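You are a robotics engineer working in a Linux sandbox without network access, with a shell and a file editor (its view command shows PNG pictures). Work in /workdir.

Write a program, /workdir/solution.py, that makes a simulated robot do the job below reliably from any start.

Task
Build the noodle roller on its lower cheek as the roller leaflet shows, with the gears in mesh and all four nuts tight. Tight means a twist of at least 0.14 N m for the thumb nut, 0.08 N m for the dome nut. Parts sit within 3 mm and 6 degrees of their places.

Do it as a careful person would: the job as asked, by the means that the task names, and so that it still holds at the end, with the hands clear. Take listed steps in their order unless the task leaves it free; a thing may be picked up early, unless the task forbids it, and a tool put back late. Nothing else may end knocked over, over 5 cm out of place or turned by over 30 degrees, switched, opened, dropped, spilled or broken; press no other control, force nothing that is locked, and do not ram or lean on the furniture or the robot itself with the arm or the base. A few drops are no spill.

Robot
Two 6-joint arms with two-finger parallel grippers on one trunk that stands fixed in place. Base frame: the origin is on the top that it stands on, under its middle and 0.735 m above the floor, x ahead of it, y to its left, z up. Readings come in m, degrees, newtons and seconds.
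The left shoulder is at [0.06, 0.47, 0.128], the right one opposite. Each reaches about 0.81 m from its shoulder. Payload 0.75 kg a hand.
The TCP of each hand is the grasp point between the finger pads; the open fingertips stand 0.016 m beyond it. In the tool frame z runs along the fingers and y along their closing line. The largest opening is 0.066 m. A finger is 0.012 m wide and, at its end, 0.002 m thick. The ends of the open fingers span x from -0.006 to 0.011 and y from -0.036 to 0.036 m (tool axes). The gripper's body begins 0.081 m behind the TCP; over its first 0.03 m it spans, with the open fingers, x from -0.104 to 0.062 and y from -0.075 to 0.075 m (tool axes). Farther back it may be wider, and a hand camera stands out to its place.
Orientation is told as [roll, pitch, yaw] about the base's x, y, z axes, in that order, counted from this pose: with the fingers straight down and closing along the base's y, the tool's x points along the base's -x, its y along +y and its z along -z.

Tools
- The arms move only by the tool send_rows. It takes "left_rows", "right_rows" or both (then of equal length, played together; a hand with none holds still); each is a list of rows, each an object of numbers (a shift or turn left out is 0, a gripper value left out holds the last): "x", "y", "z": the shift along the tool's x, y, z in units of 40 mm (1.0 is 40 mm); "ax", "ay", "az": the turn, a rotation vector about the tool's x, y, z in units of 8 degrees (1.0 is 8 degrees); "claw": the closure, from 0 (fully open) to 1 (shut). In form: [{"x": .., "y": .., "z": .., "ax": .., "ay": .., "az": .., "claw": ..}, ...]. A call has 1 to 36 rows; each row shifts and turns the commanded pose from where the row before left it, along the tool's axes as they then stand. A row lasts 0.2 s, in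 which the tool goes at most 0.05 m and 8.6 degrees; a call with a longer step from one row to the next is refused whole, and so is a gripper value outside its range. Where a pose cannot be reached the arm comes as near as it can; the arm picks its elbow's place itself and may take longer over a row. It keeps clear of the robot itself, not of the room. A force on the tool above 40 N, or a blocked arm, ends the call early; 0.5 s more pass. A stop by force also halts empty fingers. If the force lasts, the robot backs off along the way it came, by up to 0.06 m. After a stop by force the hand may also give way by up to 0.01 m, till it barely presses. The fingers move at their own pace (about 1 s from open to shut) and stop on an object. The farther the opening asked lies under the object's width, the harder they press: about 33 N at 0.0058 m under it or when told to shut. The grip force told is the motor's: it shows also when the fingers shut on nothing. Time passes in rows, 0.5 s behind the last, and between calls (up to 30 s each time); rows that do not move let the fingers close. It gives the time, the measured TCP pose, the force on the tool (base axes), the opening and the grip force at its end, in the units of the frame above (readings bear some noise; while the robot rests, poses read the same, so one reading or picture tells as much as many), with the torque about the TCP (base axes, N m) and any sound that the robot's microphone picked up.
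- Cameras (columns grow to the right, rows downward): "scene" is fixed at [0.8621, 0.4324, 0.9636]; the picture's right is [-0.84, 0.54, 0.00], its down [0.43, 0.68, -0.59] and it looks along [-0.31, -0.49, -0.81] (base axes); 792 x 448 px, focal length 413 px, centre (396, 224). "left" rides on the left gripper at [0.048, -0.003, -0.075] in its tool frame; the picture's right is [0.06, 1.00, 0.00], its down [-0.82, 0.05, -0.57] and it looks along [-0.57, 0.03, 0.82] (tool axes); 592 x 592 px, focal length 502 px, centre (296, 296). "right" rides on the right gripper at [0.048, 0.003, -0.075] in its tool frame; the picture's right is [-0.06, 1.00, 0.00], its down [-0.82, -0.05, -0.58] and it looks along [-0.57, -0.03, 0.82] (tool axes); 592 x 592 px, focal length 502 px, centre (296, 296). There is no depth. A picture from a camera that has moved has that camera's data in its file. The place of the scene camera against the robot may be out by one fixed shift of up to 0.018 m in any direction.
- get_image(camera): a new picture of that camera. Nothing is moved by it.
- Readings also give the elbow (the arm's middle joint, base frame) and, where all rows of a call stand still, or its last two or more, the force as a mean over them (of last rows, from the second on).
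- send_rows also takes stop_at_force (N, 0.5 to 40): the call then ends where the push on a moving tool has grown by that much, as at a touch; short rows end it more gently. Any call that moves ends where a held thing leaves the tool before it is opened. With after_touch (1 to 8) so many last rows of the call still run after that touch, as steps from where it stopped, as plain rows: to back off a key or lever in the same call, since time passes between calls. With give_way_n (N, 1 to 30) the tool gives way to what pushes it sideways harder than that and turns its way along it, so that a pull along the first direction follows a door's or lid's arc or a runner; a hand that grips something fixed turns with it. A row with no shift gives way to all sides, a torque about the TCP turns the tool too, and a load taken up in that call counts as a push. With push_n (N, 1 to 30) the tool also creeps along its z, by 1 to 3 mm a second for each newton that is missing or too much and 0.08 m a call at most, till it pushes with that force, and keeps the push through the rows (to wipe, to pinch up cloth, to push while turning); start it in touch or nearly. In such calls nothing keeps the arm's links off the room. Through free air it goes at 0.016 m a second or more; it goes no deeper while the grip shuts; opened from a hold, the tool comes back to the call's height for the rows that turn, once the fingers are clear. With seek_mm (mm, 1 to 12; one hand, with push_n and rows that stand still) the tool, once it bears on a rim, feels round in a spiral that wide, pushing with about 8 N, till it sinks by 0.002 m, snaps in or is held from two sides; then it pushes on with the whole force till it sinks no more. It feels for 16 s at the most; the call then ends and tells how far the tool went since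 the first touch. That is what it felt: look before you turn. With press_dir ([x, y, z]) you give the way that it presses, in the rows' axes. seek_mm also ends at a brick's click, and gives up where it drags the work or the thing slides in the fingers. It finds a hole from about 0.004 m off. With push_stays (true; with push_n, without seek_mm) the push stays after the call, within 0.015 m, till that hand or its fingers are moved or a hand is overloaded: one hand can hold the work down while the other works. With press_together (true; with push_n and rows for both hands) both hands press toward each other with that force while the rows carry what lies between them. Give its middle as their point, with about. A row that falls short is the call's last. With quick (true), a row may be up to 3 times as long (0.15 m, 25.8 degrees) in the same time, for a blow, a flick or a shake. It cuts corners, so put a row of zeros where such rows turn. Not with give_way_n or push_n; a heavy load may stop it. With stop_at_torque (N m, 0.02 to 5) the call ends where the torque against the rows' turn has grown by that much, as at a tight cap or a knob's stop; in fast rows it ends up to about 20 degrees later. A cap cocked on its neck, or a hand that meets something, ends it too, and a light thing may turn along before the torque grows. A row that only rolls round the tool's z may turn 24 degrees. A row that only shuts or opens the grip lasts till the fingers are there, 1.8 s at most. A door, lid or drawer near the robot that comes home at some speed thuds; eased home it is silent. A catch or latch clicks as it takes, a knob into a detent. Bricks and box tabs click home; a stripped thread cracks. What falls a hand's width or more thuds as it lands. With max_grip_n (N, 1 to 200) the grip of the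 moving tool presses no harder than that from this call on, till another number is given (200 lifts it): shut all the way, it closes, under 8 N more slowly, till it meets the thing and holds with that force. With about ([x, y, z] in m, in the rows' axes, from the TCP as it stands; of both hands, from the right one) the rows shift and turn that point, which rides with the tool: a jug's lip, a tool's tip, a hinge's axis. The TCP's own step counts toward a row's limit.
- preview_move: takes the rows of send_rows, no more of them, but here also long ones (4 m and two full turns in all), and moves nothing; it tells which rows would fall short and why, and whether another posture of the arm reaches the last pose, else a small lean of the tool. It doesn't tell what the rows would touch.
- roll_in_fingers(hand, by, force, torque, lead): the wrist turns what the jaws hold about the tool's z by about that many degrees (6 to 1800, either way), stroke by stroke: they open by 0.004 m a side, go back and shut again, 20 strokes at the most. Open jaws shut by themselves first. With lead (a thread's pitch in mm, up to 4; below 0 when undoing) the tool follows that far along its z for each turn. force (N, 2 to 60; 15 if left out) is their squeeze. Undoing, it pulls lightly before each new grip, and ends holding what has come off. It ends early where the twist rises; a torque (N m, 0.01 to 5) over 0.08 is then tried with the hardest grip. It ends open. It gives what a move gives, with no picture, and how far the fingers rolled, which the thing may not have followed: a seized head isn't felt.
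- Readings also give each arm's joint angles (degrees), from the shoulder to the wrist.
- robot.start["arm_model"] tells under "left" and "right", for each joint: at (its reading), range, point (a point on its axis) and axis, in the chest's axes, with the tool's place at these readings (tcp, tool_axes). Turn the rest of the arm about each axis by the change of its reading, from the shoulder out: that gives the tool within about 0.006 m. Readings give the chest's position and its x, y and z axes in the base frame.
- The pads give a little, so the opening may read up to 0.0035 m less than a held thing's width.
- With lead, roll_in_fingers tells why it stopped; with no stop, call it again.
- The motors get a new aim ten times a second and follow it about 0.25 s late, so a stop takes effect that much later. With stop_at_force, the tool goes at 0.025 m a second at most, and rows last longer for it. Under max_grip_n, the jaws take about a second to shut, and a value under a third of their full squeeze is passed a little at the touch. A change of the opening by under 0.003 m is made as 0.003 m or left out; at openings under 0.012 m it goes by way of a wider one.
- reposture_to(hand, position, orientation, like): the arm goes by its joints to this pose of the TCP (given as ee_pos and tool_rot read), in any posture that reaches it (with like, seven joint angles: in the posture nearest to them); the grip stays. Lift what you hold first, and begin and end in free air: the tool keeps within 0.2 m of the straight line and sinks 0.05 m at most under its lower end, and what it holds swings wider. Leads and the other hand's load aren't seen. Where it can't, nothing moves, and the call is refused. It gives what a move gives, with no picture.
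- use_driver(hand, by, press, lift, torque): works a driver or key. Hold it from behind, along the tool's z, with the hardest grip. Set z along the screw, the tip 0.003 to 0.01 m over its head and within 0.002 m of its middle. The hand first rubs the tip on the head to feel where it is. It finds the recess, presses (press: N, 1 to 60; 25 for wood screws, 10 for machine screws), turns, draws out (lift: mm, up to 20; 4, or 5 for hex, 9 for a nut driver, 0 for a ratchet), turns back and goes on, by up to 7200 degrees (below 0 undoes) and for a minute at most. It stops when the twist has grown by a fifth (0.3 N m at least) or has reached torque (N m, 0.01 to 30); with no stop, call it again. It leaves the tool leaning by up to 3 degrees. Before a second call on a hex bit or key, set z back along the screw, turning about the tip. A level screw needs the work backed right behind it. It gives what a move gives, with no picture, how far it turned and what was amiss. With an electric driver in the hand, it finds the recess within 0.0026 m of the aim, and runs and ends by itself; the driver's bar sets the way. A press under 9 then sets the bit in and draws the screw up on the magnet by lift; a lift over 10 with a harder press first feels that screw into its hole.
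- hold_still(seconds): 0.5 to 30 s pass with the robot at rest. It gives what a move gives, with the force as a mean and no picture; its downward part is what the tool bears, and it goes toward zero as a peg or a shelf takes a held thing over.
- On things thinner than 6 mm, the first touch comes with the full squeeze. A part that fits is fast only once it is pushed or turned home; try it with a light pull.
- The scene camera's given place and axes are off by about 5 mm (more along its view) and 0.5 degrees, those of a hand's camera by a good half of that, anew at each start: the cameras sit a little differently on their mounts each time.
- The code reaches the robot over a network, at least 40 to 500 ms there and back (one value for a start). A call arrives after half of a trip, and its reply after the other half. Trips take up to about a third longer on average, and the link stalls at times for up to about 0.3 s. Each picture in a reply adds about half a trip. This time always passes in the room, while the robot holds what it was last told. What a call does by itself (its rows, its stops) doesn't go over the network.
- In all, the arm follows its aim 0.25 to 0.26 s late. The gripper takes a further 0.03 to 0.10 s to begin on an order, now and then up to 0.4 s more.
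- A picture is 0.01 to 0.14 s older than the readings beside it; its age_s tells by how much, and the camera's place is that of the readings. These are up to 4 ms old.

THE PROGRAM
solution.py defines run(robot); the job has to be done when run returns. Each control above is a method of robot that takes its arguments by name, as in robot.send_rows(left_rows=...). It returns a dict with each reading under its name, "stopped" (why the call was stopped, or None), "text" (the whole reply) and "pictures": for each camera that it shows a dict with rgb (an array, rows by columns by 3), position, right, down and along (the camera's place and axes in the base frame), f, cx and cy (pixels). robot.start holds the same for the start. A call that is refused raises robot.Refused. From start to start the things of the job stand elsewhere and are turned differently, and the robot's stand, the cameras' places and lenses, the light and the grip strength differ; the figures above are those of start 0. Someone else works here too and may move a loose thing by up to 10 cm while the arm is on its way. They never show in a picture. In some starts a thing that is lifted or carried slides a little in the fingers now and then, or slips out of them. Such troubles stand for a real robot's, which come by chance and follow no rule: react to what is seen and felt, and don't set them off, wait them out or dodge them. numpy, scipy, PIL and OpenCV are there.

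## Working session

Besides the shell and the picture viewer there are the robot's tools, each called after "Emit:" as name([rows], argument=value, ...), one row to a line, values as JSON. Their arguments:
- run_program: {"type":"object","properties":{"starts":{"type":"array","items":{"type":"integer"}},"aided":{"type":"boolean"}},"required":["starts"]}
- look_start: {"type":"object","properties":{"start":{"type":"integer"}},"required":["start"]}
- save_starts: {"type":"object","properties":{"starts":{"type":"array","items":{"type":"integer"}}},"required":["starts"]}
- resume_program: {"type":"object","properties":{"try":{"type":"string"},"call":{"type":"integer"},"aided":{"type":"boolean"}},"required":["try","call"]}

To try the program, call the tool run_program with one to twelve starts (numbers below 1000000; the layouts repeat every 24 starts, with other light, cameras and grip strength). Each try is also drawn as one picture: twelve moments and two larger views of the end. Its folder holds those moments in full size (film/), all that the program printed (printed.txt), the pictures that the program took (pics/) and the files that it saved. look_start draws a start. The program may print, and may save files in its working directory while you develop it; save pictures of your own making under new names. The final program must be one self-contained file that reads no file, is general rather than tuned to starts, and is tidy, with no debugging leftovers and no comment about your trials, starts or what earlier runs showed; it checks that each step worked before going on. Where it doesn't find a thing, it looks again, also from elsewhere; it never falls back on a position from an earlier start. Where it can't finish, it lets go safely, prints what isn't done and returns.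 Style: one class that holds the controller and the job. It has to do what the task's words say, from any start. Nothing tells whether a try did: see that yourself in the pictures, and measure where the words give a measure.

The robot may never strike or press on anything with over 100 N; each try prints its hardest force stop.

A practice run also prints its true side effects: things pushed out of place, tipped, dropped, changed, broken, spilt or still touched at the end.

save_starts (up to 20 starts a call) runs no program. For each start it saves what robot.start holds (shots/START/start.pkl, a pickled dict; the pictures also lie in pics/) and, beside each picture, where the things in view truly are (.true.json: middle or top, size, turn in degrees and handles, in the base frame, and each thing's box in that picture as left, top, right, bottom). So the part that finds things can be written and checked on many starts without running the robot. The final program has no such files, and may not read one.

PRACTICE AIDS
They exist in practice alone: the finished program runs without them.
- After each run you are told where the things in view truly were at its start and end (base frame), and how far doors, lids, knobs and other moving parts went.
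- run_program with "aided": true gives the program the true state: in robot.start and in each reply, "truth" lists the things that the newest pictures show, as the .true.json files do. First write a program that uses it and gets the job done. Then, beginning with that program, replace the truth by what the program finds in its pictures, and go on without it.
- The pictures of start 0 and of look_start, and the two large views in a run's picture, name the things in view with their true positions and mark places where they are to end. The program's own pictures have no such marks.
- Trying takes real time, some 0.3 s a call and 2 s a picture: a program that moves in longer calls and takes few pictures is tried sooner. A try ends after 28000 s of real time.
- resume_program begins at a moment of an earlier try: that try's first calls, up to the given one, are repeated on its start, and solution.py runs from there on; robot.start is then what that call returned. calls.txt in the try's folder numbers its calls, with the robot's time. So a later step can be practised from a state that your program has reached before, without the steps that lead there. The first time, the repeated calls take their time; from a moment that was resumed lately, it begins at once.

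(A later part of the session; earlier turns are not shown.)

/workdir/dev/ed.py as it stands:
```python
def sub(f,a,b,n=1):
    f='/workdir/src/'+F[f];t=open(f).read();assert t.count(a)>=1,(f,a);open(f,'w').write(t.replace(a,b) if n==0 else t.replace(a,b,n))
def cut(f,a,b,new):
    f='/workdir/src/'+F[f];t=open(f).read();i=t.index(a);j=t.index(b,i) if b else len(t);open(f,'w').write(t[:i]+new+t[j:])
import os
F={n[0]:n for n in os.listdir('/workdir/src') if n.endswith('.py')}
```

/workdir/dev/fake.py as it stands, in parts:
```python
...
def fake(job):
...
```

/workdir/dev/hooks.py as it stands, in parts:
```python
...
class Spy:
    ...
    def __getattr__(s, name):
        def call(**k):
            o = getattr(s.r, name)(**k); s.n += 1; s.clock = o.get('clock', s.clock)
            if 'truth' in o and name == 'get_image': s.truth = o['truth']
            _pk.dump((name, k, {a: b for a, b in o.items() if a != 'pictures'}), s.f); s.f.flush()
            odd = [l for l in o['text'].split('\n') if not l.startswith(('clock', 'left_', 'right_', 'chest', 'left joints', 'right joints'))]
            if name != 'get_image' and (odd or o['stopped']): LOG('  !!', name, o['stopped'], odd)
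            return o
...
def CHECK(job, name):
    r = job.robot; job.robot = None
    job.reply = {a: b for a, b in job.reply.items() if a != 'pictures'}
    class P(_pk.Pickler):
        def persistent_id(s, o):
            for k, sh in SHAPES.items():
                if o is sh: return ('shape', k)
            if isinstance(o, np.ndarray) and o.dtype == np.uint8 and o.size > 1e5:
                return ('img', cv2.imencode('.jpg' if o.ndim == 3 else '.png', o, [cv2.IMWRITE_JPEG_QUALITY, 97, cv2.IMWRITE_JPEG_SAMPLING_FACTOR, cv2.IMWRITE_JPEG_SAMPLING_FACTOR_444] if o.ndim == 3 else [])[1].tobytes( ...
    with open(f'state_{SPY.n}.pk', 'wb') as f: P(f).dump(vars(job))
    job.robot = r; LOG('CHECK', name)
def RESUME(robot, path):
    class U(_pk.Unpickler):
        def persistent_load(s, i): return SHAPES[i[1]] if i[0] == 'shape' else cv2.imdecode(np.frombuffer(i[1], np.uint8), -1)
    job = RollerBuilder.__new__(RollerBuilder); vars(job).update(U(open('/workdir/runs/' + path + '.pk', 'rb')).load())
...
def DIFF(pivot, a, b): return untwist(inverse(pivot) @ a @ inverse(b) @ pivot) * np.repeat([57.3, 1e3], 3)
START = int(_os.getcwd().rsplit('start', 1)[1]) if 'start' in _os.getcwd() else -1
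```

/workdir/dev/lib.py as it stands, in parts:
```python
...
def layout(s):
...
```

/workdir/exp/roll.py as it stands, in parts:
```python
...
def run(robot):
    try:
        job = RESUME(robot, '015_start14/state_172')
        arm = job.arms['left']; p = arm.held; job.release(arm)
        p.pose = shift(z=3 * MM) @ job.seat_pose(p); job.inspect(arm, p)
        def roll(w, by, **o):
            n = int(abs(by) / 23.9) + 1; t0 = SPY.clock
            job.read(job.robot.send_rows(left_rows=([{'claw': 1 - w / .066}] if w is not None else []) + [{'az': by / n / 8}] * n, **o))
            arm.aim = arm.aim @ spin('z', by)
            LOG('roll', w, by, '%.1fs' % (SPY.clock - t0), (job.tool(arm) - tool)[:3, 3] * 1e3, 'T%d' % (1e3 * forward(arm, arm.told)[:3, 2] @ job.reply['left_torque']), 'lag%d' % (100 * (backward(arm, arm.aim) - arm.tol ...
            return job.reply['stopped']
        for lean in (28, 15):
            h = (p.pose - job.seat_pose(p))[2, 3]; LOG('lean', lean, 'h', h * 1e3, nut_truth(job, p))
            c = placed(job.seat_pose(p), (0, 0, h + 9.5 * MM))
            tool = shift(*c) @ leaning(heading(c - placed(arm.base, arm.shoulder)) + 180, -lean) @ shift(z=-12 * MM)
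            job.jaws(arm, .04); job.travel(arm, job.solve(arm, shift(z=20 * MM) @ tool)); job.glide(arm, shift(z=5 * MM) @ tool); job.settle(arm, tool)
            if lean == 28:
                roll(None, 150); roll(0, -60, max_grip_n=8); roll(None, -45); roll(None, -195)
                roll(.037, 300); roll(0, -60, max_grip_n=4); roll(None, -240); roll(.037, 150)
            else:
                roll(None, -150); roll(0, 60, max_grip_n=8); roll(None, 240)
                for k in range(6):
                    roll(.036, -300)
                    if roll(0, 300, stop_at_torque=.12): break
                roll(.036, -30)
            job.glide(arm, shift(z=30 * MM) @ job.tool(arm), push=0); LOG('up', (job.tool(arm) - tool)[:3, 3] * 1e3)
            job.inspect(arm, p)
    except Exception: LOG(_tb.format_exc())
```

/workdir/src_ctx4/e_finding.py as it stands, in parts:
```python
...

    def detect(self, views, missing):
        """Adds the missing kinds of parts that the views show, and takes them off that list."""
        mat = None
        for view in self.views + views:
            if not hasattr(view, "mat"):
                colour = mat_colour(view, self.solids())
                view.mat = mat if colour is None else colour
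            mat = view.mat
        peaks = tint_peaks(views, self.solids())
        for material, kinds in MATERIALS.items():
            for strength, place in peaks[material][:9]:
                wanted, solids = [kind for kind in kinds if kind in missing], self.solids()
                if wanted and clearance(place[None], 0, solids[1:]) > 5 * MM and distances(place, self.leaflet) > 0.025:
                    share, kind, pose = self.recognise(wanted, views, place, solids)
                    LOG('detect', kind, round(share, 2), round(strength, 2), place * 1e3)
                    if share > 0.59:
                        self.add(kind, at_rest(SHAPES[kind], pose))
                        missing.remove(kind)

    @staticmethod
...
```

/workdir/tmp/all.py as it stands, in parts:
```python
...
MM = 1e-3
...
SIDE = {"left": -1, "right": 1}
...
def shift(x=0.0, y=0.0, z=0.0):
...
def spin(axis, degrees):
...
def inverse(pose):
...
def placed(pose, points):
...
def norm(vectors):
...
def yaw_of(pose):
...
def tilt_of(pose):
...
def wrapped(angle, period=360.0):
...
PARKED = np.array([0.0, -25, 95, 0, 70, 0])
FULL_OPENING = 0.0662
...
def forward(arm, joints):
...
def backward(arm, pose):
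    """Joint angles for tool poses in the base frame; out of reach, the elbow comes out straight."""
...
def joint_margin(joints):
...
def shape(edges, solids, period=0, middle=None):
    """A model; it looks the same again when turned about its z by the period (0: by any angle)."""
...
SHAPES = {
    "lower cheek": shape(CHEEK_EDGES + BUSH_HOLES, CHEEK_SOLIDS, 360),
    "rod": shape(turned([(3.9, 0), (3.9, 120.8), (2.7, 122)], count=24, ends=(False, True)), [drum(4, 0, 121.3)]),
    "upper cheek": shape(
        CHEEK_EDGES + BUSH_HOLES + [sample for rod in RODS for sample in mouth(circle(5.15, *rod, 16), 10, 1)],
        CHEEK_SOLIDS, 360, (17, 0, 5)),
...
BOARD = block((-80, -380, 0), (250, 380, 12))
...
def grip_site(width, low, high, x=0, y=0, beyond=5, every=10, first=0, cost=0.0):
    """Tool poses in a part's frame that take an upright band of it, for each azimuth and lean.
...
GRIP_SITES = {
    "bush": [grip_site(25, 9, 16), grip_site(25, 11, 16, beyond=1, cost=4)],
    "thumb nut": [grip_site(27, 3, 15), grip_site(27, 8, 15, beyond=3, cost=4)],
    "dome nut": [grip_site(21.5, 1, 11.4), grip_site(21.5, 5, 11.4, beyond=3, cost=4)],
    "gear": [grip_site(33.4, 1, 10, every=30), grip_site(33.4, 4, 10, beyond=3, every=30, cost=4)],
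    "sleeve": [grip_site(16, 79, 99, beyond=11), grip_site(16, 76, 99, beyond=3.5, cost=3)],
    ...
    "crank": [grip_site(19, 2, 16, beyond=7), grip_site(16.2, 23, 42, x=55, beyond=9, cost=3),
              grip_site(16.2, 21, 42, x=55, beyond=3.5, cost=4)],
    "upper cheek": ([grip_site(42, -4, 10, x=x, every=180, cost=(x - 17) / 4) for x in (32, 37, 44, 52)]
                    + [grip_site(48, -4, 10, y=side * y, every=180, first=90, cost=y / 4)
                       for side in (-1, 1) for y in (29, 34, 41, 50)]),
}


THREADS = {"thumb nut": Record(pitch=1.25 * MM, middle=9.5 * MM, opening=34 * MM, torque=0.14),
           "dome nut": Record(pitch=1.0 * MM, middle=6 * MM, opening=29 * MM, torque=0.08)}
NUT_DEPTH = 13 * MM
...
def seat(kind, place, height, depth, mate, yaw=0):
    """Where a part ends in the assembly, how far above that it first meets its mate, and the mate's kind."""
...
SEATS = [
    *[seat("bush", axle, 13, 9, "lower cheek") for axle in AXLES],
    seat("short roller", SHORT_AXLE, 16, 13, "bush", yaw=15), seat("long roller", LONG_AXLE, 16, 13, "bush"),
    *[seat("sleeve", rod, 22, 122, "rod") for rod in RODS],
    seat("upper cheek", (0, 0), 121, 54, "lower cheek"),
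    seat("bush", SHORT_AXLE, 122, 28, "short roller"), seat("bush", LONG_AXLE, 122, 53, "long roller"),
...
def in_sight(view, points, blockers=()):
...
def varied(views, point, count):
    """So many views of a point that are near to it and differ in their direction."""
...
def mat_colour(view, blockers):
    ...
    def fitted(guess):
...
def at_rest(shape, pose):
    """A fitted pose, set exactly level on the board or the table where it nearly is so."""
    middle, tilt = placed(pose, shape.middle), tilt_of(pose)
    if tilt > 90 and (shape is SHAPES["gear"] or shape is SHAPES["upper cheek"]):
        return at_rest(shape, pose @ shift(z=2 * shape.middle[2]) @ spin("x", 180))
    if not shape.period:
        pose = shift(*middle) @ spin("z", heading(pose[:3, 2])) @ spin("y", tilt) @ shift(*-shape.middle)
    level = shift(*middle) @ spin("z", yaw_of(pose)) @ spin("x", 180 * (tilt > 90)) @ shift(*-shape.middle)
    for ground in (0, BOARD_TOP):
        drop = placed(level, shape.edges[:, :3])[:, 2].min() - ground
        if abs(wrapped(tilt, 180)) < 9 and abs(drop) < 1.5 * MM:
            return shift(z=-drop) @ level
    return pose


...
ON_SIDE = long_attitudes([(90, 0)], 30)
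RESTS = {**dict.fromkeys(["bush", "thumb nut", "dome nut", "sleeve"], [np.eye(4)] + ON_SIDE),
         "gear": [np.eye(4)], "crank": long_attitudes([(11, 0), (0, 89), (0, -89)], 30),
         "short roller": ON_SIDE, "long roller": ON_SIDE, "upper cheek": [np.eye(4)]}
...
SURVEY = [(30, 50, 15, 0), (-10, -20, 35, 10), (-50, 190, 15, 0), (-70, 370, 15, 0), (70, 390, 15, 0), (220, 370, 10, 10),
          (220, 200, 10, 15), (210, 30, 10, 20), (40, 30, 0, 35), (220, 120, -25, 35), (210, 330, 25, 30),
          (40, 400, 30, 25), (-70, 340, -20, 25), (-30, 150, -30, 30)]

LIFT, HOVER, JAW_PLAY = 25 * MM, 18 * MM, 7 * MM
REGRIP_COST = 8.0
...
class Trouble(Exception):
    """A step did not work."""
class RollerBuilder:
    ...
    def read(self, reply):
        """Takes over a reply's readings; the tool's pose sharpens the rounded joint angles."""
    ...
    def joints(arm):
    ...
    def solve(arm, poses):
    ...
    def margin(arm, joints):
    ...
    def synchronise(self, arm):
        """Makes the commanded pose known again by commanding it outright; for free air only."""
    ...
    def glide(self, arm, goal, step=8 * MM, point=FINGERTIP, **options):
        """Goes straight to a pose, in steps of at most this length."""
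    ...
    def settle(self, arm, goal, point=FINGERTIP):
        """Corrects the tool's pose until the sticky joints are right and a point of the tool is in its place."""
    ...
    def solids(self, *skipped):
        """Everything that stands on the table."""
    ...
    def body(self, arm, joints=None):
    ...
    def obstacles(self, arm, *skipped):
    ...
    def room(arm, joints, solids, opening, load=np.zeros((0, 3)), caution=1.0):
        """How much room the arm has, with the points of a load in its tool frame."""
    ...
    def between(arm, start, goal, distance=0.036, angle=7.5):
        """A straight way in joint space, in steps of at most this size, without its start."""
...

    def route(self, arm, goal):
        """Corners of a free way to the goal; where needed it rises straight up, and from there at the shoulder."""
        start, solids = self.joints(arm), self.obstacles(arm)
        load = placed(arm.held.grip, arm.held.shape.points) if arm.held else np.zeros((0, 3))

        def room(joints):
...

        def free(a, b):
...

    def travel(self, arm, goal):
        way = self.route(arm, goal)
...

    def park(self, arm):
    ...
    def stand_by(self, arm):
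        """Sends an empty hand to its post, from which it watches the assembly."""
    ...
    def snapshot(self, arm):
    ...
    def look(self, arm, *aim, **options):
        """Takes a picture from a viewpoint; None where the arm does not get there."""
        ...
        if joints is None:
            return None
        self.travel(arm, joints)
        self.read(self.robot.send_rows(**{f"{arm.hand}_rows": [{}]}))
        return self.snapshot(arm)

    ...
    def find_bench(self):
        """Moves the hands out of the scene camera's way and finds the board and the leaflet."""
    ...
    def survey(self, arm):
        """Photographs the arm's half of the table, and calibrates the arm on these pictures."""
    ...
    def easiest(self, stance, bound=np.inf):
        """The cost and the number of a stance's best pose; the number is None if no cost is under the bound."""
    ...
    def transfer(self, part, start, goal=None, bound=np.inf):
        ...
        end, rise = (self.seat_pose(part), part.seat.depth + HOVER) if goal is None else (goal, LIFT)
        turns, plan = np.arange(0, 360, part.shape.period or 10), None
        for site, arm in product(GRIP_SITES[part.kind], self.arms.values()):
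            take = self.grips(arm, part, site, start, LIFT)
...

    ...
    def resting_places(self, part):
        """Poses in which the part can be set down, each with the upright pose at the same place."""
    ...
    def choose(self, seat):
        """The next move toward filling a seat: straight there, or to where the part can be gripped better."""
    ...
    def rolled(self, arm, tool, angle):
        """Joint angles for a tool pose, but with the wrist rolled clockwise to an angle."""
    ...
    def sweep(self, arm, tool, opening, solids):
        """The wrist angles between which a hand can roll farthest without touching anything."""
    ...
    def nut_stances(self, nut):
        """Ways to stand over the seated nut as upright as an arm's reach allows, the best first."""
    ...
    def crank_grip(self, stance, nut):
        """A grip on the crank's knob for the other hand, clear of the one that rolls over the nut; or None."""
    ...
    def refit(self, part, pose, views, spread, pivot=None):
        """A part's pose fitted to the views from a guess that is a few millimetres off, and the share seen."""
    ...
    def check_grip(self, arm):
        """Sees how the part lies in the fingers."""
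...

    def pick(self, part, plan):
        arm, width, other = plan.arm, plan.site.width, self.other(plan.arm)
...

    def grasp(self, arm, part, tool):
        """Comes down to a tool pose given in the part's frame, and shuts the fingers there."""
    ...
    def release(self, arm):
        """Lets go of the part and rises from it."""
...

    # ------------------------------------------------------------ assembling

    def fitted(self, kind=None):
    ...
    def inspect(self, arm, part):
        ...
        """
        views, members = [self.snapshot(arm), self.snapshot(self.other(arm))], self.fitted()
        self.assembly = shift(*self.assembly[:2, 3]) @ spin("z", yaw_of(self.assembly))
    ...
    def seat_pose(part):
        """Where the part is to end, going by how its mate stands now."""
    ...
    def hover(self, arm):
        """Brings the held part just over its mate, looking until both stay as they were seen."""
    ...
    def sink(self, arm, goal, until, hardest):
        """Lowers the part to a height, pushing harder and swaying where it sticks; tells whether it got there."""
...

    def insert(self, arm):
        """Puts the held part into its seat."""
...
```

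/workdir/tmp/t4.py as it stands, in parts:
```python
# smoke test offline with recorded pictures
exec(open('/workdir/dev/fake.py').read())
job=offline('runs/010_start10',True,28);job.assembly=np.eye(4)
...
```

```bash
cd /workdir && cat > tmp/e.py <<'E'
exec(open('dev/ed.py').read())
sub('c','''["bush", "thumb nut", "dome nut", "sleeve"], [np.eye(4)] + ON_SIDE),
         "gear": [np.eye(4)], "crank"''','''["bush", "thumb nut", "dome nut", "sleeve", "gear"], [np.eye(4)] + ON_SIDE),
         "crank"''')
sub('f','''        turns, plan = np.arange(0, 360, part.shape.period or 10), None
''','''        keyed = goal is None or part.shape.period == 360
        turns, plan = np.arange(0, 360, keyed * part.shape.period or 10), None
''')
sub('b','''              grip_site(16.2, 21, 42, x=55, beyond=3.5, cost=4)],''','''              grip_site(19, 0, 11, beyond=3, cost=3), grip_site(16.2, 21, 42, x=55, beyond=3.5, cost=4)],''')
sub('b','''                       for side in (-1, 1) for y in (29, 34, 41, 50)]),''','''                       for side in (-1, 1) for y in (29, 34, 41, 50)]
                    + [grip_site(42, 0, 10, x=34, every=180, cost=10)]
                    + [grip_site(48, 0, 10, y=y, every=180, first=90, cost=14) for y in (-32, 32)]),''')
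sub('e','''    def detect(self, views, missing):
        """Adds the missing kinds of parts that the views show, and takes them off that list."""
        mat = None
        for view in self.views + views:
            if not hasattr(view, "mat"):
                colour = mat_colour(view, self.solids())
                view.mat = mat if colour is None else colour
            mat = view.mat
''','''    def missing(self):
        return Counter(seat.kind for seat in SEATS) - Counter(part.kind for part in self.parts)

    def forget(self, part):
        self.parts = [other for other in self.parts if other is not part]

    def detect(self, views):
        """Adds the missing kinds of parts that the views show."""
        for view in views:
            colour = mat_colour(view, self.solids())
            view.mat = view.arm.mat = view.arm.mat if colour is None else colour
''')
sub('e','if kind in missing]','if kind in self.missing()]')
sub('e','''                        missing.remove(kind)
''','')
open('src/e_finding.py','a').write('''
    def confirm(self, part, views):
        """Fits a loose part anew where it was last, and forgets it if it is not there."""
        seen, share = self.refit(part, part.pose, views, [5, 5, 5, 3, 3, 3])
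        LOG('confirm', part.kind, DIFF(shift(*part.pose[:3, 3]), seen, part.pose), '%.2f' % share)
        part.pose = at_rest(part.shape, seen)
        if share < 0.6:
            self.forget(part)

    def refind(self, part):
        """Looks for a loose part at and round the place where it was last."""
        place = placed(part.pose, part.shape.middle) * (1, 1, 0) + (0, 0, 0.025)
        arm = min(self.arms.values(), key=lambda arm: norm(place - placed(arm.base, arm.shoulder)))
        self.park(self.other(arm))
        views = [self.look(arm, place, swing, slant, 0.24 + part.shape.radius, lowest=0.1)
                 for swing, slant in ((0, 5), (55, 38), (-55, 38))]
        views = [view for view in views if view]
        self.confirm(part, views)
        if views and part.kind in self.missing():
            self.detect(views)

    def search_bench(self, turn):
        """Looks over the whole bench again, from other places in each turn, and finds the loose parts anew."""
        views = []
        for arm in self.arms.values():
            self.park(self.other(arm))
            side = -SIDE[arm.hand]
            for x, y, swing, slant in SURVEY:
                target = np.array([x + 45 * np.cos(2 * turn), side * y + 45 * np.sin(2 * turn), 15]) * MM
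                views.append(self.look(arm, target, (-1) ** turn * side * swing, slant + 6, 0.36, lowest=0.2))
        views = [view for view in views if view]
        for part in self.parts:
            if part.home is None:
                middle = placed(part.pose, part.shape.middle)
                self.confirm(part, varied([view for view in views if in_sight(view, middle[None])[0]], middle, 5))
        self.detect(views)
''')
sub('d','''        self.travel(arm, joints)
        self.read(self.robot.send_rows(**{f"{arm.hand}_rows": [{}]}))
''','''        self.travel(arm, joints)
        self.jaws(arm, FULL_OPENING)
''')
sub('c','''    if not shape.period:
        pose = shift(*middle)''','''    if not shape.period:
        pose = shift(*middle)''')
sub('c','''    if tilt > 90 and (shape is SHAPES["gear"] or shape is SHAPES["upper cheek"]):
''','''    reversible = shape is SHAPES["gear"] or shape is SHAPES["upper cheek"] or shape is SHAPES["sleeve"]
    if reversible and pose[2, 2] < pose[0, 2] / 3 - 1e-6:
''')

cut('g','    def pick(self, part, plan):','    def grasp(self','''    def make_way(self, arm, tool):
        """Has the other hand keep clear of a place where this one is going to work."""
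        other = self.other(arm)
        in_the_way = self.room(arm, self.solve(arm, tool), self.body(other, other.post), FULL_OPENING, caution=8) < 0.01
        (self.park if in_the_way else self.stand_by)(other)

    def pick(self, plan):
        arm, part, width = plan.arm, plan.part, plan.site.width
        self.make_way(arm, part.pose @ plan.tool)
        grasp = self.solve(arm, part.pose @ plan.tool)
        opening = next((width + play for play in (0.018, 0.012) if self.room(arm, grasp, self.solids(), width + play) > 0),
                       width + JAW_PLAY)
        self.jaws(arm, opening, max_grip_n=200)
        self.travel(arm, self.solve(arm, shift(z=LIFT) @ part.pose @ plan.tool))
        self.glide(arm, shift(z=LIFT - 8 * MM) @ part.pose @ plan.tool)
        yaw = 3 if part.shape.period or 5 < tilt_of(part.pose) < 175 else 0.01
        seen, share = self.refit(part, part.pose, [self.snapshot(arm)], [0.01, 0.01, yaw, 2, 2, 0.1])
        LOG('pick', part.kind, plan.arm.hand, 'L%d' % ((180 - tilt_of(plan.tool)) * np.sign(plan.tool[2, 0])), 'c%d' % plan.cost, 'stage' if plan.goal is not None else '', (seen - part.pose)[:3, 3] * 1e3, '%.2f' % share)
        if share < 0.45:
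            raise Trouble(f"the {part.kind} is not where it was")
        part.pose, part.site, part.turn = seen, plan.site, plan.turn
        self.grasp(arm, part, plan.tool)
        self.glide(arm, shift(z=LIFT) @ self.tool(arm), 5 * MM)
        self.check_grip(arm)

''')
sub('g','''    # ------------------------------------------------------------ assembling
''','''    def set_down(self, arm, goal):
        """Puts the held part down on the bench and sees how it has come to rest."""
        part, tool = arm.held, goal @ inverse(arm.held.grip)
        self.make_way(arm, tool)
        self.travel(arm, self.solve(arm, shift(z=LIFT) @ tool))
        self.check_grip(arm)
        if "roller" in part.kind and tilt_of(goal) < 1:
            tool = goal @ inverse(part.grip)
        lowest = [placed(pose, part.shape.points)[:, 2].min() for pose in (goal, tool @ part.grip)]
        tool = shift(z=lowest[0] - lowest[1]) @ tool
        self.glide(arm, shift(z=4 * MM) @ tool)
        self.glide(arm, tool, 2 * MM, push=1.5)
        self.release(arm)
        self.refind(part)

    def put_aside(self, arm):
        """Sets the held part down wherever its present grip allows."""
        part = arm.held
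        turns = spin("z", np.arange(0, 360, 360 if part.shape.period == 360 else 15))
        goals = np.vstack([goal @ turns for goal, _ in self.resting_places(part)])
        stance = self.stance(arm, goals @ inverse(part.grip), part.site.width + JAW_PLAY, self.solids(), LIFT)
        stance.cost += REGRIP_COST * 2 * (tilt_of(goals) > 45)
        _, index = self.easiest(stance)
        if index is None:
            raise Trouble(f"there is no place to put the {part.kind} down")
        self.set_down(arm, goals[index])

    # ------------------------------------------------------------ assembling
''')
cut('g','    def insert(self, arm):',None,'''    def mesh(self, arm):
        """Turns the second gear, and its roller with it, until its teeth drop between those of the first."""
        gear, (first,) = arm.held, self.fitted("gear")
        if not self.sink(arm, self.seat_pose(gear), 19 * MM, 16):
            return
        for trial in (0, 0, 4, -4, 8, -8):
            self.inspect(arm, gear)
            phase = yaw_of(first.home) + yaw_of(inverse(self.assembly) @ gear.pose)
            turn = spin("z", yaw_of(inverse(self.seat_pose(gear)) @ gear.pose) + wrapped(15 - phase, 30) + trial)
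            LOG('mesh', phase, yaw_of(turn))
            gear.mate.home, gear.mate.pose = gear.mate.home @ turn, gear.mate.pose @ turn
            self.glide(arm, shift(z=13 * MM) @ self.seat_pose(gear) @ inverse(gear.grip), point=gear.grip[:3, 3], push=0)
            if self.sink(arm, self.seat_pose(gear), 7 * MM, 4):
                return

    def insert(self, arm):
        """Puts the held part into its seat; a nut goes as far as the start of its thread."""
        part, depth = arm.held, arm.held.seat.depth
        self.stand_by(self.other(arm))
        self.travel(arm, self.solve(arm, shift(z=depth + HOVER) @ self.seat_pose(part) @ inverse(part.grip)))
        for _ in range(5):
            self.hover(arm)
            if self.sink(arm, self.seat_pose(part), depth - 3 * MM, 4):
                break
        else:
            raise Trouble(f"the {part.kind} does not enter")
        if part.kind == "gear" and self.fitted("gear"):
            self.mesh(arm)
        home = depth - 3 * MM if part.kind in THREADS else 1.5 * MM
        for hardest in (8, 16, 16):
            if not arm.held:
                self.grasp(arm, part, inverse(part.grip))
            self.sink(arm, self.seat_pose(part), home, hardest)
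            self.release(arm)
            share = self.inspect(arm, part)
            off = (part.pose - self.seat_pose(part))[:3, 3]
            LOG('seated', part.kind, off * 1e3, 'yaw %.1f' % yaw_of(inverse(self.seat_pose(part)) @ part.pose))
            if share < 0.35 or norm(off[:2]) > 3 * MM:
                break
            if norm(off[:2]) < 2 * MM and off[2] < home:
                part.home = part.seat.pose @ spin("z", yaw_of(inverse(self.assembly @ part.seat.pose) @ part.pose))
                part.home = shift(z=off[2] * (part.kind in THREADS)) @ part.home
                return
        raise Trouble(f"the {part.kind} does not go home")
''')
sub('g','views, members = [self.snapshot(arm), self.snapshot(self.other(arm))], self.fitted()','''views = [self.snapshot(arm), self.snapshot(self.other(arm))]
        members = [member for member in self.fitted() if member is not part]''')
E
python3 tmp/e.py
cat > src/h_nuts.py <<'E'

    # ------------------------------------------------------------ screwing

    def roll(self, arm, angle, opening=None, **options):
        """Sets the jaws, then rolls the wrist clockwise to an angle; returns why that was stopped, or None."""
        def commanded():
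            return SIDE[arm.hand] * backward(arm, arm.aim)[5]

        by = angle - commanded()
        count = int(abs(by) / 23.9) + 1
        rows = [{"claw": 1 - opening / 0.066}] if opening is not None else []
        self.read(self.robot.send_rows(**{f"{arm.hand}_rows": rows + [{"az": float(by / count / 8)}] * count}, **options))
        stopped = self.reply["stopped"]
        arm.aim = arm.aim @ spin("z", SIDE[arm.hand] * arm.told[5] - commanded() if stopped else by)
        LOG(' roll %d' % by, 'T%d' % (1e3 * self.wrist_torque(arm)), 'lag%d' % (100 * (angle - SIDE[arm.hand] * arm.told[5])), 'w%.1f' % (arm.width * 1e3), self.reply[arm.hand + '_grip_force'], (placed(self.tool(arm), (0, 0, NUT_DEPTH)) - self.seat_pose(self.in_work)[:3, 3]) * 1e3)
        if stopped:
            self.synchronise(arm)
        return stopped

    def wrist_torque(self, arm):
        """How hard the wrist is turning clockwise."""
        return -forward(arm, arm.told)[:3, 2] @ self.reply[f"{arm.hand}_torque"]

    def over_nut(self, nut, stance, angle):
        """The tool pose whose roll axis goes through the nut's middle, with the wrist at an angle."""
        height = (nut.home - nut.seat.pose)[2, 3]
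        middle = placed(self.seat_pose(nut), (0, 0, height + THREADS[nut.kind].middle))
        tool = shift(*middle) @ stance.tool @ shift(z=min(height / 2, 3 * MM))
        return stance.arm.base @ forward(stance.arm, self.rolled(stance.arm, tool, angle))

    def stroke_range(self, nut, stance):
        """The wrist angles of a stroke: free of obstacles, and with the jaws not too far askew on the nut."""
        first, last = self.sweep(stance.arm, self.over_nut(nut, stance, 0), THREADS[nut.kind].opening, self.obstacles(stance.arm, nut))
        if last == first:
            raise Trouble(f"there is no room to turn the {nut.kind}")
        return first, last

    def nut_height(self, arm, nut):
        """Sees how far above its seat the nut stands."""
        nut.pose = shift(z=(nut.home - nut.seat.pose)[2, 3]) @ self.seat_pose(nut)
        share = self.inspect(arm, nut)
        off = (nut.pose - self.seat_pose(nut))[:3, 3]
        LOG('height', off * 1e3, 'was %.1f' % ((nut.home - nut.seat.pose)[2, 3] * 1e3))
        if share < 0.3 or norm(off[:2]) > 3 * MM:
            raise Trouble(f"the {nut.kind} is not seen on its thread")
        nut.home = shift(z=max(off[2], 0)) @ nut.seat.pose
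        return off[2]

    def steady_crank(self, nut):
        """Takes the crank's knob in one hand and returns the stance in which the other can turn the dome nut."""
        (crank,), site = self.fitted("crank"), GRIP_SITES["crank"][1]
        for stance in self.nut_stances(nut):
            grip, arm = self.crank_grip(stance, nut), self.other(stance.arm)
            if grip is not None:
                self.stand_by(stance.arm)
                self.jaws(arm, site.width + JAW_PLAY)
                self.travel(arm, self.solve(arm, shift(z=LIFT) @ crank.pose @ grip))
                self.nut_height(arm, nut)
                self.glide(arm, shift(z=3 * MM) @ crank.pose @ grip)
                self.settle(arm, crank.pose @ grip)
                self.jaws(arm, 0, max_grip_n=12)
                LOG('knob', arm.width)
                if not -5 * MM < arm.width - site.width < 2 * MM:
                    raise Trouble("the fingers missed the crank's knob")
                return stance
        raise Trouble("the crank cannot be held")

    def screw(self, nut):
        """Runs a nut down its thread with a light grip, and tightens it with a firm one."""
        thread = THREADS[nut.kind]
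        if nut.kind == "dome nut":
            stance = self.steady_crank(nut)
        else:
            stance = self.nut_stances(nut)[0]
            self.stand_by(self.other(stance.arm))
        arm = stance.arm
        LOG('screw', arm.hand, stance.lean)
        tool = self.over_nut(nut, stance, self.stroke_range(nut, stance)[0])
        self.jaws(arm, thread.opening)
        self.travel(arm, self.solve(arm, shift(z=2 * MM) @ tool @ shift(z=-HOVER - 3 * MM)))
        self.nut_height(arm, nut)
        for _ in range(90):
            first, last = self.stroke_range(nut, stance)
            self.roll(arm, first, thread.opening)
            self.settle(arm, self.over_nut(nut, stance, first))
            stopped = self.roll(arm, last, 0, max_grip_n=8, stop_at_torque=0.12)
            turned = SIDE[arm.hand] * arm.told[5] - first
            height = (nut.home - nut.seat.pose)[2, 3] - thread.pitch * turned / 360
            nut.home = shift(z=max(height, 0)) @ nut.seat.pose
            if stopped or height < -0.5 * MM or _ % 6 == 5:
                self.jaws(arm, thread.opening)
                if self.nut_height(arm, nut) < 0.8 * MM and stopped:
                    break
        middle = (first + last) / 2
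        for k in range(3):
            self.roll(arm, middle - 10, thread.opening)
            self.settle(arm, self.over_nut(nut, stance, middle - 10))
            self.roll(arm, middle - 10, 0, max_grip_n=200)
            for angle in np.arange(-8, 21, 2):
                self.roll(arm, middle + angle)
                if self.wrist_torque(arm) > LIMIT(nut):
                    break
            else:
                continue
            break
        self.roll(arm, SIDE[arm.hand] * arm.told[5])
        self.jaws(arm, thread.opening)
        self.glide(arm, shift(z=10 * MM) @ self.tool(arm) @ shift(z=-HOVER))
        self.nut_height(arm, nut)
        nut.home, nut.tight = nut.seat.pose, True
        if nut.kind == "dome nut":
            self.jaws(self.other(arm), GRIP_SITES["crank"][1].width + JAW_PLAY)
E
cat > src/i_job.py <<'E'

    # ------------------------------------------------------------ the sequence

    def recover(self):
        """After a mishap: frees both hands, and sees where the part in work has got to."""
        for arm in self.arms.values():
            part = arm.held
            if part:
                self.jaws(arm, 0)
                part.pose = self.tool(arm) @ part.grip
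                if arm.width < 2 * MM:
                    arm.held = part.holder = None
            elif self.reply[f"{arm.hand}_grip_force"] > 2:
                self.jaws(arm, arm.width + JAW_PLAY)
            if not arm.in_step:
                arm.aim = shift(z=8 * MM) @ arm.aim
                self.synchronise(arm)
        part, self.in_work = self.in_work, None
        for arm in self.arms.values():
            if arm.held:
                return self.put_aside(arm)
        if part and part.home is None:
            self.refind(part)

    def fill(self, seat):
        """Carries out one step of the leaflet, trying anew after a mishap."""
        mishaps, part = 0, None
        for _ in range(12):
            try:
                if part is None or part.home is None:
                    if not any(known.kind == seat.kind and known.home is None for known in self.parts):
                        self.search_bench(mishaps + 1)
                    plan = self.choose(seat)
                    part = self.in_work = plan.part
                    self.pick(plan)
                    if plan.goal is not None:
                        self.set_down(plan.arm, plan.goal @ plan.turn)
                        continue
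                    self.insert(plan.arm)
                if seat.kind in THREADS:
                    LOG(quiet=CHECK(self, 'screw'))
                    self.in_work = part
                    self.screw(part)
                return
            except (Trouble, self.robot.Refused) as trouble:
                LOG('TROUBLE', trouble)
                mishaps += 1
                if mishaps > MISHAPS:
                    raise
                self.recover()
        raise Trouble(f"the {seat.kind} cannot be brought to its seat")

    def withdraw(self):
        """Lets go of everything and takes both hands away."""
        for step in (self.recover, *[lambda arm=arm: self.park(arm) for arm in self.arms.values()] * 2):
            try:
                step()
            except (Trouble, self.robot.Refused) as trouble:
                LOG('TROUBLE', trouble)
                continue

    def run(self):
        left_to_do = list(SEATS)
        try:
            self.find_bench()
            for arm in self.arms.values():
                self.survey(arm)
            self.detect(self.views)
            while left_to_do:
                self.fill(left_to_do[0])
                left_to_do.pop(0)
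        except (Trouble, self.robot.Refused) as trouble:
            print(f"Stopped, as {trouble}. Not fitted: {', '.join(seat.kind for seat in left_to_do)}.")
        self.withdraw()


def run(robot):
    RollerBuilder(robot).run()
E
cat > exp/full.py <<'E'
MISHAPS = 2
def LIMIT(nut): return .25 if nut.kind == 'dome nut' else .8 if nut.seat is SEATS[12] or nut.seat.pose[1, 3] < -.01 else .4
RES = {}
def run(robot):
    try:
        if START in RES: job = RESUME(robot, RES[START])
        else:
            job = RollerBuilder(Spy(robot)); job.find_bench()
            for arm in job.arms.values(): job.survey(arm)
            job.detect(job.views); LOG(job.missing())
        for p in job.fitted():
            if p.kind in THREADS and not hasattr(p, 'tight'): job.in_work = p; job.screw(p)
        for st in SEATS[len(job.fitted()) - 4:]:
            CHECK(job, st.kind); job.fill(st)
        LOG('DONE')
    except Exception: LOG(_tb.format_exc())
    CHECK(job, 'end'); job.in_work = None; job.withdraw()
E
python3 - <<'E'
t=open('/workdir/dev/hooks.py').read()
t=t.replace("    r = job.robot; job.robot = None\n","    r = job.robot; job.robot = None; job.stances = {}; V = job.views, job.scene\n    if name != 'surveyed': job.views, job.scene = [], None\n")
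t=t.replace("job.robot = r; LOG('CHECK', name)","job.robot = r; job.views, job.scene = V; LOG('CHECK', name)")
t=t.replace("                if o is sh: return ('shape', k)\n","                if o is sh: return ('shape', k)\n            if isinstance(o, Record) and hasattr(o, 'blindness'): return ('site', *next((k, i) for k, l in GRIP_SITES.items() for i, s in enumerate(l) if s is o))\n")
t=t.replace("return SHAPES[i[1]] if i[0] == 'shape' else","return SHAPES[i[1]] if i[0] == 'shape' else GRIP_SITES[i[1]][i[2]] if i[0] == 'site' else")
t=t.replace("LOG('  !!', name, o['stopped'], odd)","LOG('  !!', name, odd or o['stopped'])")
open('/workdir/dev/hooks.py','w').write(t)
E
cat > tmp/smoke.py <<'E'
# whole job offline with a fake arm and no vision
exec(open('/workdir/dev/fake.py').read())
import traceback
MISHAPS=0;CHECK=lambda *a:0;LIMIT=lambda n:-1
LOG=lambda *a,**k:0
for s in map(int,sys.argv[1:]):
    job=layout(s);fake(job);t=time.time();job.robot.Refused=KeyError;job.reply=dict(job.reply);job.rows=0
    for a in job.arms.values(): a.aim=forward(a,a.told)
    s0=job.send
    def send(arm,aims,**k):
        job.rows+=len(aims)+4;m=joint_margin(backward(arm,aims)).min()
        if m<-3: print('   margin',m,job.in_work.kind,[f.name for f in traceback.extract_stack()[-5:-2]],backward(arm,aims)[joint_margin(backward(arm,aims)).argmin()])
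        s0(arm,aims);arm.aim=aims[-1]
    job.send=send
    job.snapshot=lambda a:Record();job.refit=lambda p,pose,*a:(pose,.8);job.synchronise=lambda a:0
    def jaws(arm,w,**k): arm.width=w or (.016 if k.get('max_grip_n')==12 else job.in_work.site.width);job.rows+=8
    job.jaws=jaws
    def inspect(arm,p):
        if p.holder: p.pose=job.tool(arm)@p.grip
        else: p.pose=shift(z=(.005 if p.home is None else (p.home-p.seat.pose)[2,3])*(p.kind in THREADS))@job.seat_pose(p)
        for m in job.fitted(): m.pose=m.home
        return .8
    job.inspect=inspect
    def roll(arm,angle,opening=None,**o):
        job.rows+=8+abs(angle-SIDE[arm.hand]*arm.told[5])/24;arm.told=np.r_[arm.told[:5],SIDE[arm.hand]*angle]
        if opening is not None: arm.width=opening or job.in_work.site.width
        return 'stop_at_torque' in o and (job.in_work.home-job.in_work.seat.pose)[2,3]<1e-6
    job.roll=roll
    try:
        for st in SEATS: job.fill(st)
        job.in_work=None;job.withdraw();r=[np.abs(job.joints(a)-PARKED)[:3].max()<6 for a in job.arms.values()]
    except Exception as e: r=(st.kind,repr(e),[f'{f.name}:{f.lineno}' for f in traceback.extract_tb(e.__traceback__)])
    print(s,r,'calls',job.n,'sim %.0fs cpu %.0fs'%(job.rows*.2,time.time()-t),flush=True)
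E
export OMP_NUM_THREADS=1; timeout 560 python3 tmp/smoke.py 10 1 3 > tmp/o0 2>&1 & timeout 560 python3 tmp/smoke.py 13 21 23 > tmp/o1 2>&1; wait; cat tmp/o0 tmp/o1
```

```text
10 ('sleeve', "Trouble('the right arm finds no free way')", ['<module>:30', 'fill:1918', 'pick:1583', 'travel:1200', 'route:1197']) calls 114 sim 215s cpu 18s
1 ('long roller', "Trouble('the right arm finds no free way')", ['<module>:30', 'fill:1922', 'insert:1747', 'travel:1200', 'route:1197']) calls 50 sim 116s cpu 13s
3 ('sleeve', "Trouble('the right arm finds no free way')", ['<module>:30', 'fill:1918', 'pick:1583', 'travel:1200', 'route:1197']) calls 109 sim 228s cpu 19s
13 [np.True_, np.True_] calls 432 sim 1054s cpu 47s
21 ('long roller', "Trouble('the right arm finds no free way')", ['<module>:30', 'fill:1922', 'insert:1747', 'travel:1200', 'route:1197']) calls 53 sim 109s cpu 18s
23 ('long roller', "Trouble('the right arm finds no free way')", ['<module>:30', 'fill:1922', 'insert:1747', 'travel:1200', 'route:1197']) calls 67 sim 131s cpu 22s
```

```bash
cd /workdir && cat > tmp/t.py <<'E'
src=open('tmp/smoke.py').read().replace("except Exception as e: r=","""except Exception as e:
        tb=e.__traceback__
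        while tb.tb_next: tb=tb.tb_next
        L=tb.tb_frame.f_locals;a=L['arm']
        print(L['start'],L['goal'],[(placed(a.base,p)*1e3,s*1e3) for p,s in L['ends']],[len(w) for w in L['arrivals']],[len(w) for w in L['exits'](L['start'],L['ends'][0][1])])
        for q in (L['start'],L['goal']): print([round(L['room'](q+(0,-u,0,0,0,0))*1e3) for u in range(0,20,2)],[round(L['room'](job.solve(a,shift(z=u*.01)@a.base@forward(a,q)))*1e3) for u in range(10)])
        r=""")
exec(src)
E
export OMP_NUM_THREADS=1; python3 tmp/t.py 10 1 > tmp/o0 2>&1 & python3 tmp/t.py 21 3 > tmp/o1 2>&1; wait; cat tmp/o0 tmp/o1 | cut -c1-260
```

```text
[ 68.02  31.36  72.09 -46.24  67.11 -94.9 ] [ 10.73 -12.92 122.86   7.37  64.15 129.59] [(array([ -6.07,  65.42, 141.12]), np.float64(7.873355112343841)), (array([ -37.11, -313.65,  133.75]), np.float64(10.178732401798465))] [1, 3, 5, 7, 8, 8, 8, 8, 8, 8] [1, 
[9, 13, 11, 15, 12, -3, -12, -10, -6, 6] [9, 11, 13, 15, 14, 13, 9, 3, 1, -2]
[11, 15, 15, 15, 15, 15, 15, 15, 15, 15] [11, 15, 15, 15, 15, 15, 15, 15, 15, 15]
10 ('sleeve', "Trouble('the right arm finds no free way')", ['<module>:30', 'fill:1918', 'pick:1583', 'travel:1200', 'route:1197']) calls 114 sim 215s cpu 20s
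[  35.81   14.95   95.33  -41.77   39.44 -117.61] [  59.12   42.36   48.15  -40.92   68.67 -112.14] [(array([  50.83, -211.82,  156.88]), np.float64(4.532363502441297)), (array([ -7.54,  14.6 , 166.25]), np.float64(0.32535362538266366))] [1, 3] [1, 3, 5, 7, 8,
[6, 15, 15, 15, 15, 15, 15, 15, 15, 15] [6, 15, 15, 15, 15, 15, 15, 15, 15, 15]
[1, 2, 3, 7, 10, 11, 15, 15, 15, 15] [1, 1, 1, 1, 1, 1, 1, 2, -9, -16]
1 ('long roller', "Trouble('the right arm finds no free way')", ['<module>:30', 'fill:1922', 'insert:1747', 'travel:1200', 'route:1197']) calls 50 sim 116s cpu 14s
[  41.57    8.1   105.03  -48.24   42.68 -105.24] [  63.43   39.04   53.93  -43.34   72.11 -104.23] [(array([  52.1 , -209.41,  157.66]), np.float64(5.451291064936347)), (array([ -7.41,  14.6 , 166.22]), np.float64(0.32535362538281976))] [1, 3, 4] [1, 3, 5, 7,
[6, 15, 15, 15, 15, 15, 15, 15, 15, 15] [6, 15, 15, 15, 15, 15, 15, 15, 15, 15]
[1, 2, 3, 5, 13, 15, 15, 15, 15, 15] [1, 1, 1, 1, 1, 1, 1, 9, 9, 6]
21 ('long roller', "Trouble('the right arm finds no free way')", ['<module>:30', 'fill:1922', 'insert:1747', 'travel:1200', 'route:1197']) calls 55 sim 111s cpu 19s
3 [np.True_, np.True_] calls 421 sim 1107s cpu 66s
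```

```bash
cd /workdir && cat > tmp/e.py <<'E'
exec(open('dev/ed.py').read())
cut('d','    def route(self, arm, goal):','    def travel(self','''    def passage(self, arm, ends):
        """A test of straight ways in joint space; only what is near at one of the ends may be passed closely there."""
        load = placed(arm.held.grip, arm.held.shape.points) if arm.held else np.zeros((0, 3))
        places, far, near = forward(arm, ends)[:, :3, 3], [], []

        def room(joints, solids):
            return self.room(arm, joints, solids, arm.width, load)

        def clear(joints):
            if room(joints, far + [solid for solid, _ in near]) > BERTH:
                return True
            widening = 0.12 * np.maximum(norm(forward(arm, joints)[:3, 3] - places) - 0.015, 0)
            return room(joints, far) > min(BERTH, room(joints, []) - MM) and all(
                room(joints, [solid]) > min(BERTH, *spare + widening) for solid, spare in near + [(BOARD, over_board)])

        def free(a, b):
            steps = self.between(arm, a, b, 0.008, 4)
            return all(clear(joints) for first in (4, 0, 2, 6, 1, 3, 5, 7) for joints in steps[first::8])

        over_board = np.array([room(end, [BOARD]) - MM for end in ends])
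        for solid in self.obstacles(arm):
            spare = np.array([room(end, [solid]) - MM for end in ends])
            if spare.min() < BERTH:
                near.append((solid, spare))
            else:
                far.append(solid)
        return free

    def exits(self, arm, joints):
        """Ways straight up from a pose, as far as the arm reaches and nothing comes nearer."""
        solids, ways = self.obstacles(arm), [[joints]]
        spare = min(BERTH, self.room(arm, joints, solids, arm.width) - MM)
        for higher in self.solve(arm, shift(z=np.arange(1, 8) * 0.025) @ arm.base @ forward(arm, joints)):
            if self.margin(arm, higher) < 1 or self.room(arm, higher, solids, arm.width) < spare:
                break
            ways.append(ways[-1] + [higher])
        return ways

    def route(self, arm, goal):
        """Corners of a free way to the goal: ways branch out from both ends, straight up at first, until two meet."""
        ends = np.array([self.joints(arm), goal])
        free, trees, chance = self.passage(arm, ends), [self.exits(arm, end) for end in ends], np.random.default_rng(0)

        def pairs():
            yield from sorted(product(*trees), key=lambda pair: len(pair[0]) ** 2 + len(pair[1]) ** 2)
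            for side in np.arange(1200) % 2:
                way = trees[side][chance.integers(len(trees[side]))]
                corner = way[-1] + chance.normal((0, -5, 3, 0, 0, 0), (4, 4, 7, 9, 9, 15)) * chance.uniform(0.3, 2.5)
                if self.margin(arm, corner) > 1 and free(way[-1], corner):
                    trees[side].append(way + [corner])
                    highest = sorted(trees[1 - side], key=lambda other: -forward(arm, other[-1])[2, 3])
                    for other in highest[0], highest[chance.integers(len(highest))]:
                        yield (other, trees[1][-1]) if side else (trees[0][-1], other)

        for out, back in pairs():
            if free(out[-1], back[-1]):
                way, rest = out[:1], out[1:] + back[::-1]
                while rest:
                    rest = rest[next((k for k in range(len(rest) - 1, 0, -1) if free(way[-1], rest[k])), 0):]
                    way.append(rest.pop(0))
                return way
        raise Trouble(f"the {arm.hand} arm finds no free way")

''')
cut('d','    def passage(self, arm, ends):','    def exits(self','''    def passage(self, arm, ends):
        """A test of straight ways in joint space; only what is near at one of the ends may be passed closely there."""
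        load = placed(arm.held.grip, arm.held.shape.points) if arm.held else np.zeros((0, 3))
        places, everything = forward(arm, ends)[:, :3, 3], self.obstacles(arm)

        def room(joints, solids):
            return self.room(arm, joints, solids, arm.width, load)

        def clear(joints):
            widening = 0.12 * np.maximum(norm(forward(arm, joints)[:3, 3] - places) - 0.015, 0) - MM
            return room(joints, everything) > BERTH or all(
                room(joints, solids) > min(BERTH, *widening + spare) for spare, solids in groups.items())

        def free(a, b):
            steps = self.between(arm, a, b, 0.008, 4)
            return all(clear(joints) for first in (4, 0, 2, 6, 1, 3, 5, 7) for joints in steps[first::8])

        groups = {}
        for solid in everything:
            groups.setdefault(tuple(room(end, [solid]) for end in ends), []).append(solid)
        return free

''')
sub('d','LIFT, HOVER, JAW_PLAY = 25 * MM, 18 * MM, 7 * MM','LIFT, HOVER, JAW_PLAY, BERTH = 25 * MM, 18 * MM, 7 * MM, 14 * MM')
E
python3 tmp/e.py
export OMP_NUM_THREADS=1; timeout 570 python3 tmp/smoke.py 10 1 0 2 4 6 8 12 > tmp/o0 2>&1 & timeout 570 python3 tmp/smoke.py 21 23 20 22 19 18 16 14 > tmp/o1 2>&1; wait; cat tmp/o0 tmp/o1 | cut -c1-250
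```

```text
10 [np.True_, np.True_] calls 424 sim 1031s cpu 57s
1 [np.True_, np.True_] calls 490 sim 1323s cpu 54s
0 [np.True_, np.True_] calls 527 sim 1335s cpu 56s
2 [np.True_, np.True_] calls 441 sim 1278s cpu 55s
4 ('sleeve', "Trouble('the left arm finds no free way')", ['<module>:30', 'fill:1944', 'insert:1769', 'travel:1222', 'route:1219']) calls 103 sim 223s cpu 41s
6 [np.True_, np.True_] calls 490 sim 1202s cpu 68s
8 [np.True_, np.True_] calls 412 sim 1115s cpu 47s
12 ('sleeve', "Trouble('the right arm finds no free way')", ['<module>:30', 'fill:1940', 'pick:1605', 'travel:1222', 'route:1219']) calls 114 sim 249s cpu 35s
21 [np.True_, np.True_] calls 507 sim 1214s cpu 67s
23 [np.True_, np.True_] calls 439 sim 1156s cpu 62s
20 ('sleeve', "Trouble('the left arm finds no free way')", ['<module>:30', 'fill:1944', 'insert:1769', 'travel:1222', 'route:1219']) calls 70 sim 155s cpu 34s
22 ('sleeve', "Trouble('the left arm finds no free way')", ['<module>:30', 'fill:1944', 'insert:1769', 'travel:1222', 'route:1219']) calls 103 sim 239s cpu 43s
19 [np.True_, np.True_] calls 434 sim 1134s cpu 59s
18 [np.True_, np.True_] calls 417 sim 1104s cpu 62s
16 [np.True_, np.True_] calls 408 sim 1050s cpu 35s
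14 ('sleeve', "Trouble('the left arm finds no free way')", ['<module>:30', 'fill:1944', 'insert:1769', 'travel:1222', 'route:1219']) calls 107 sim 226s cpu 30s
```

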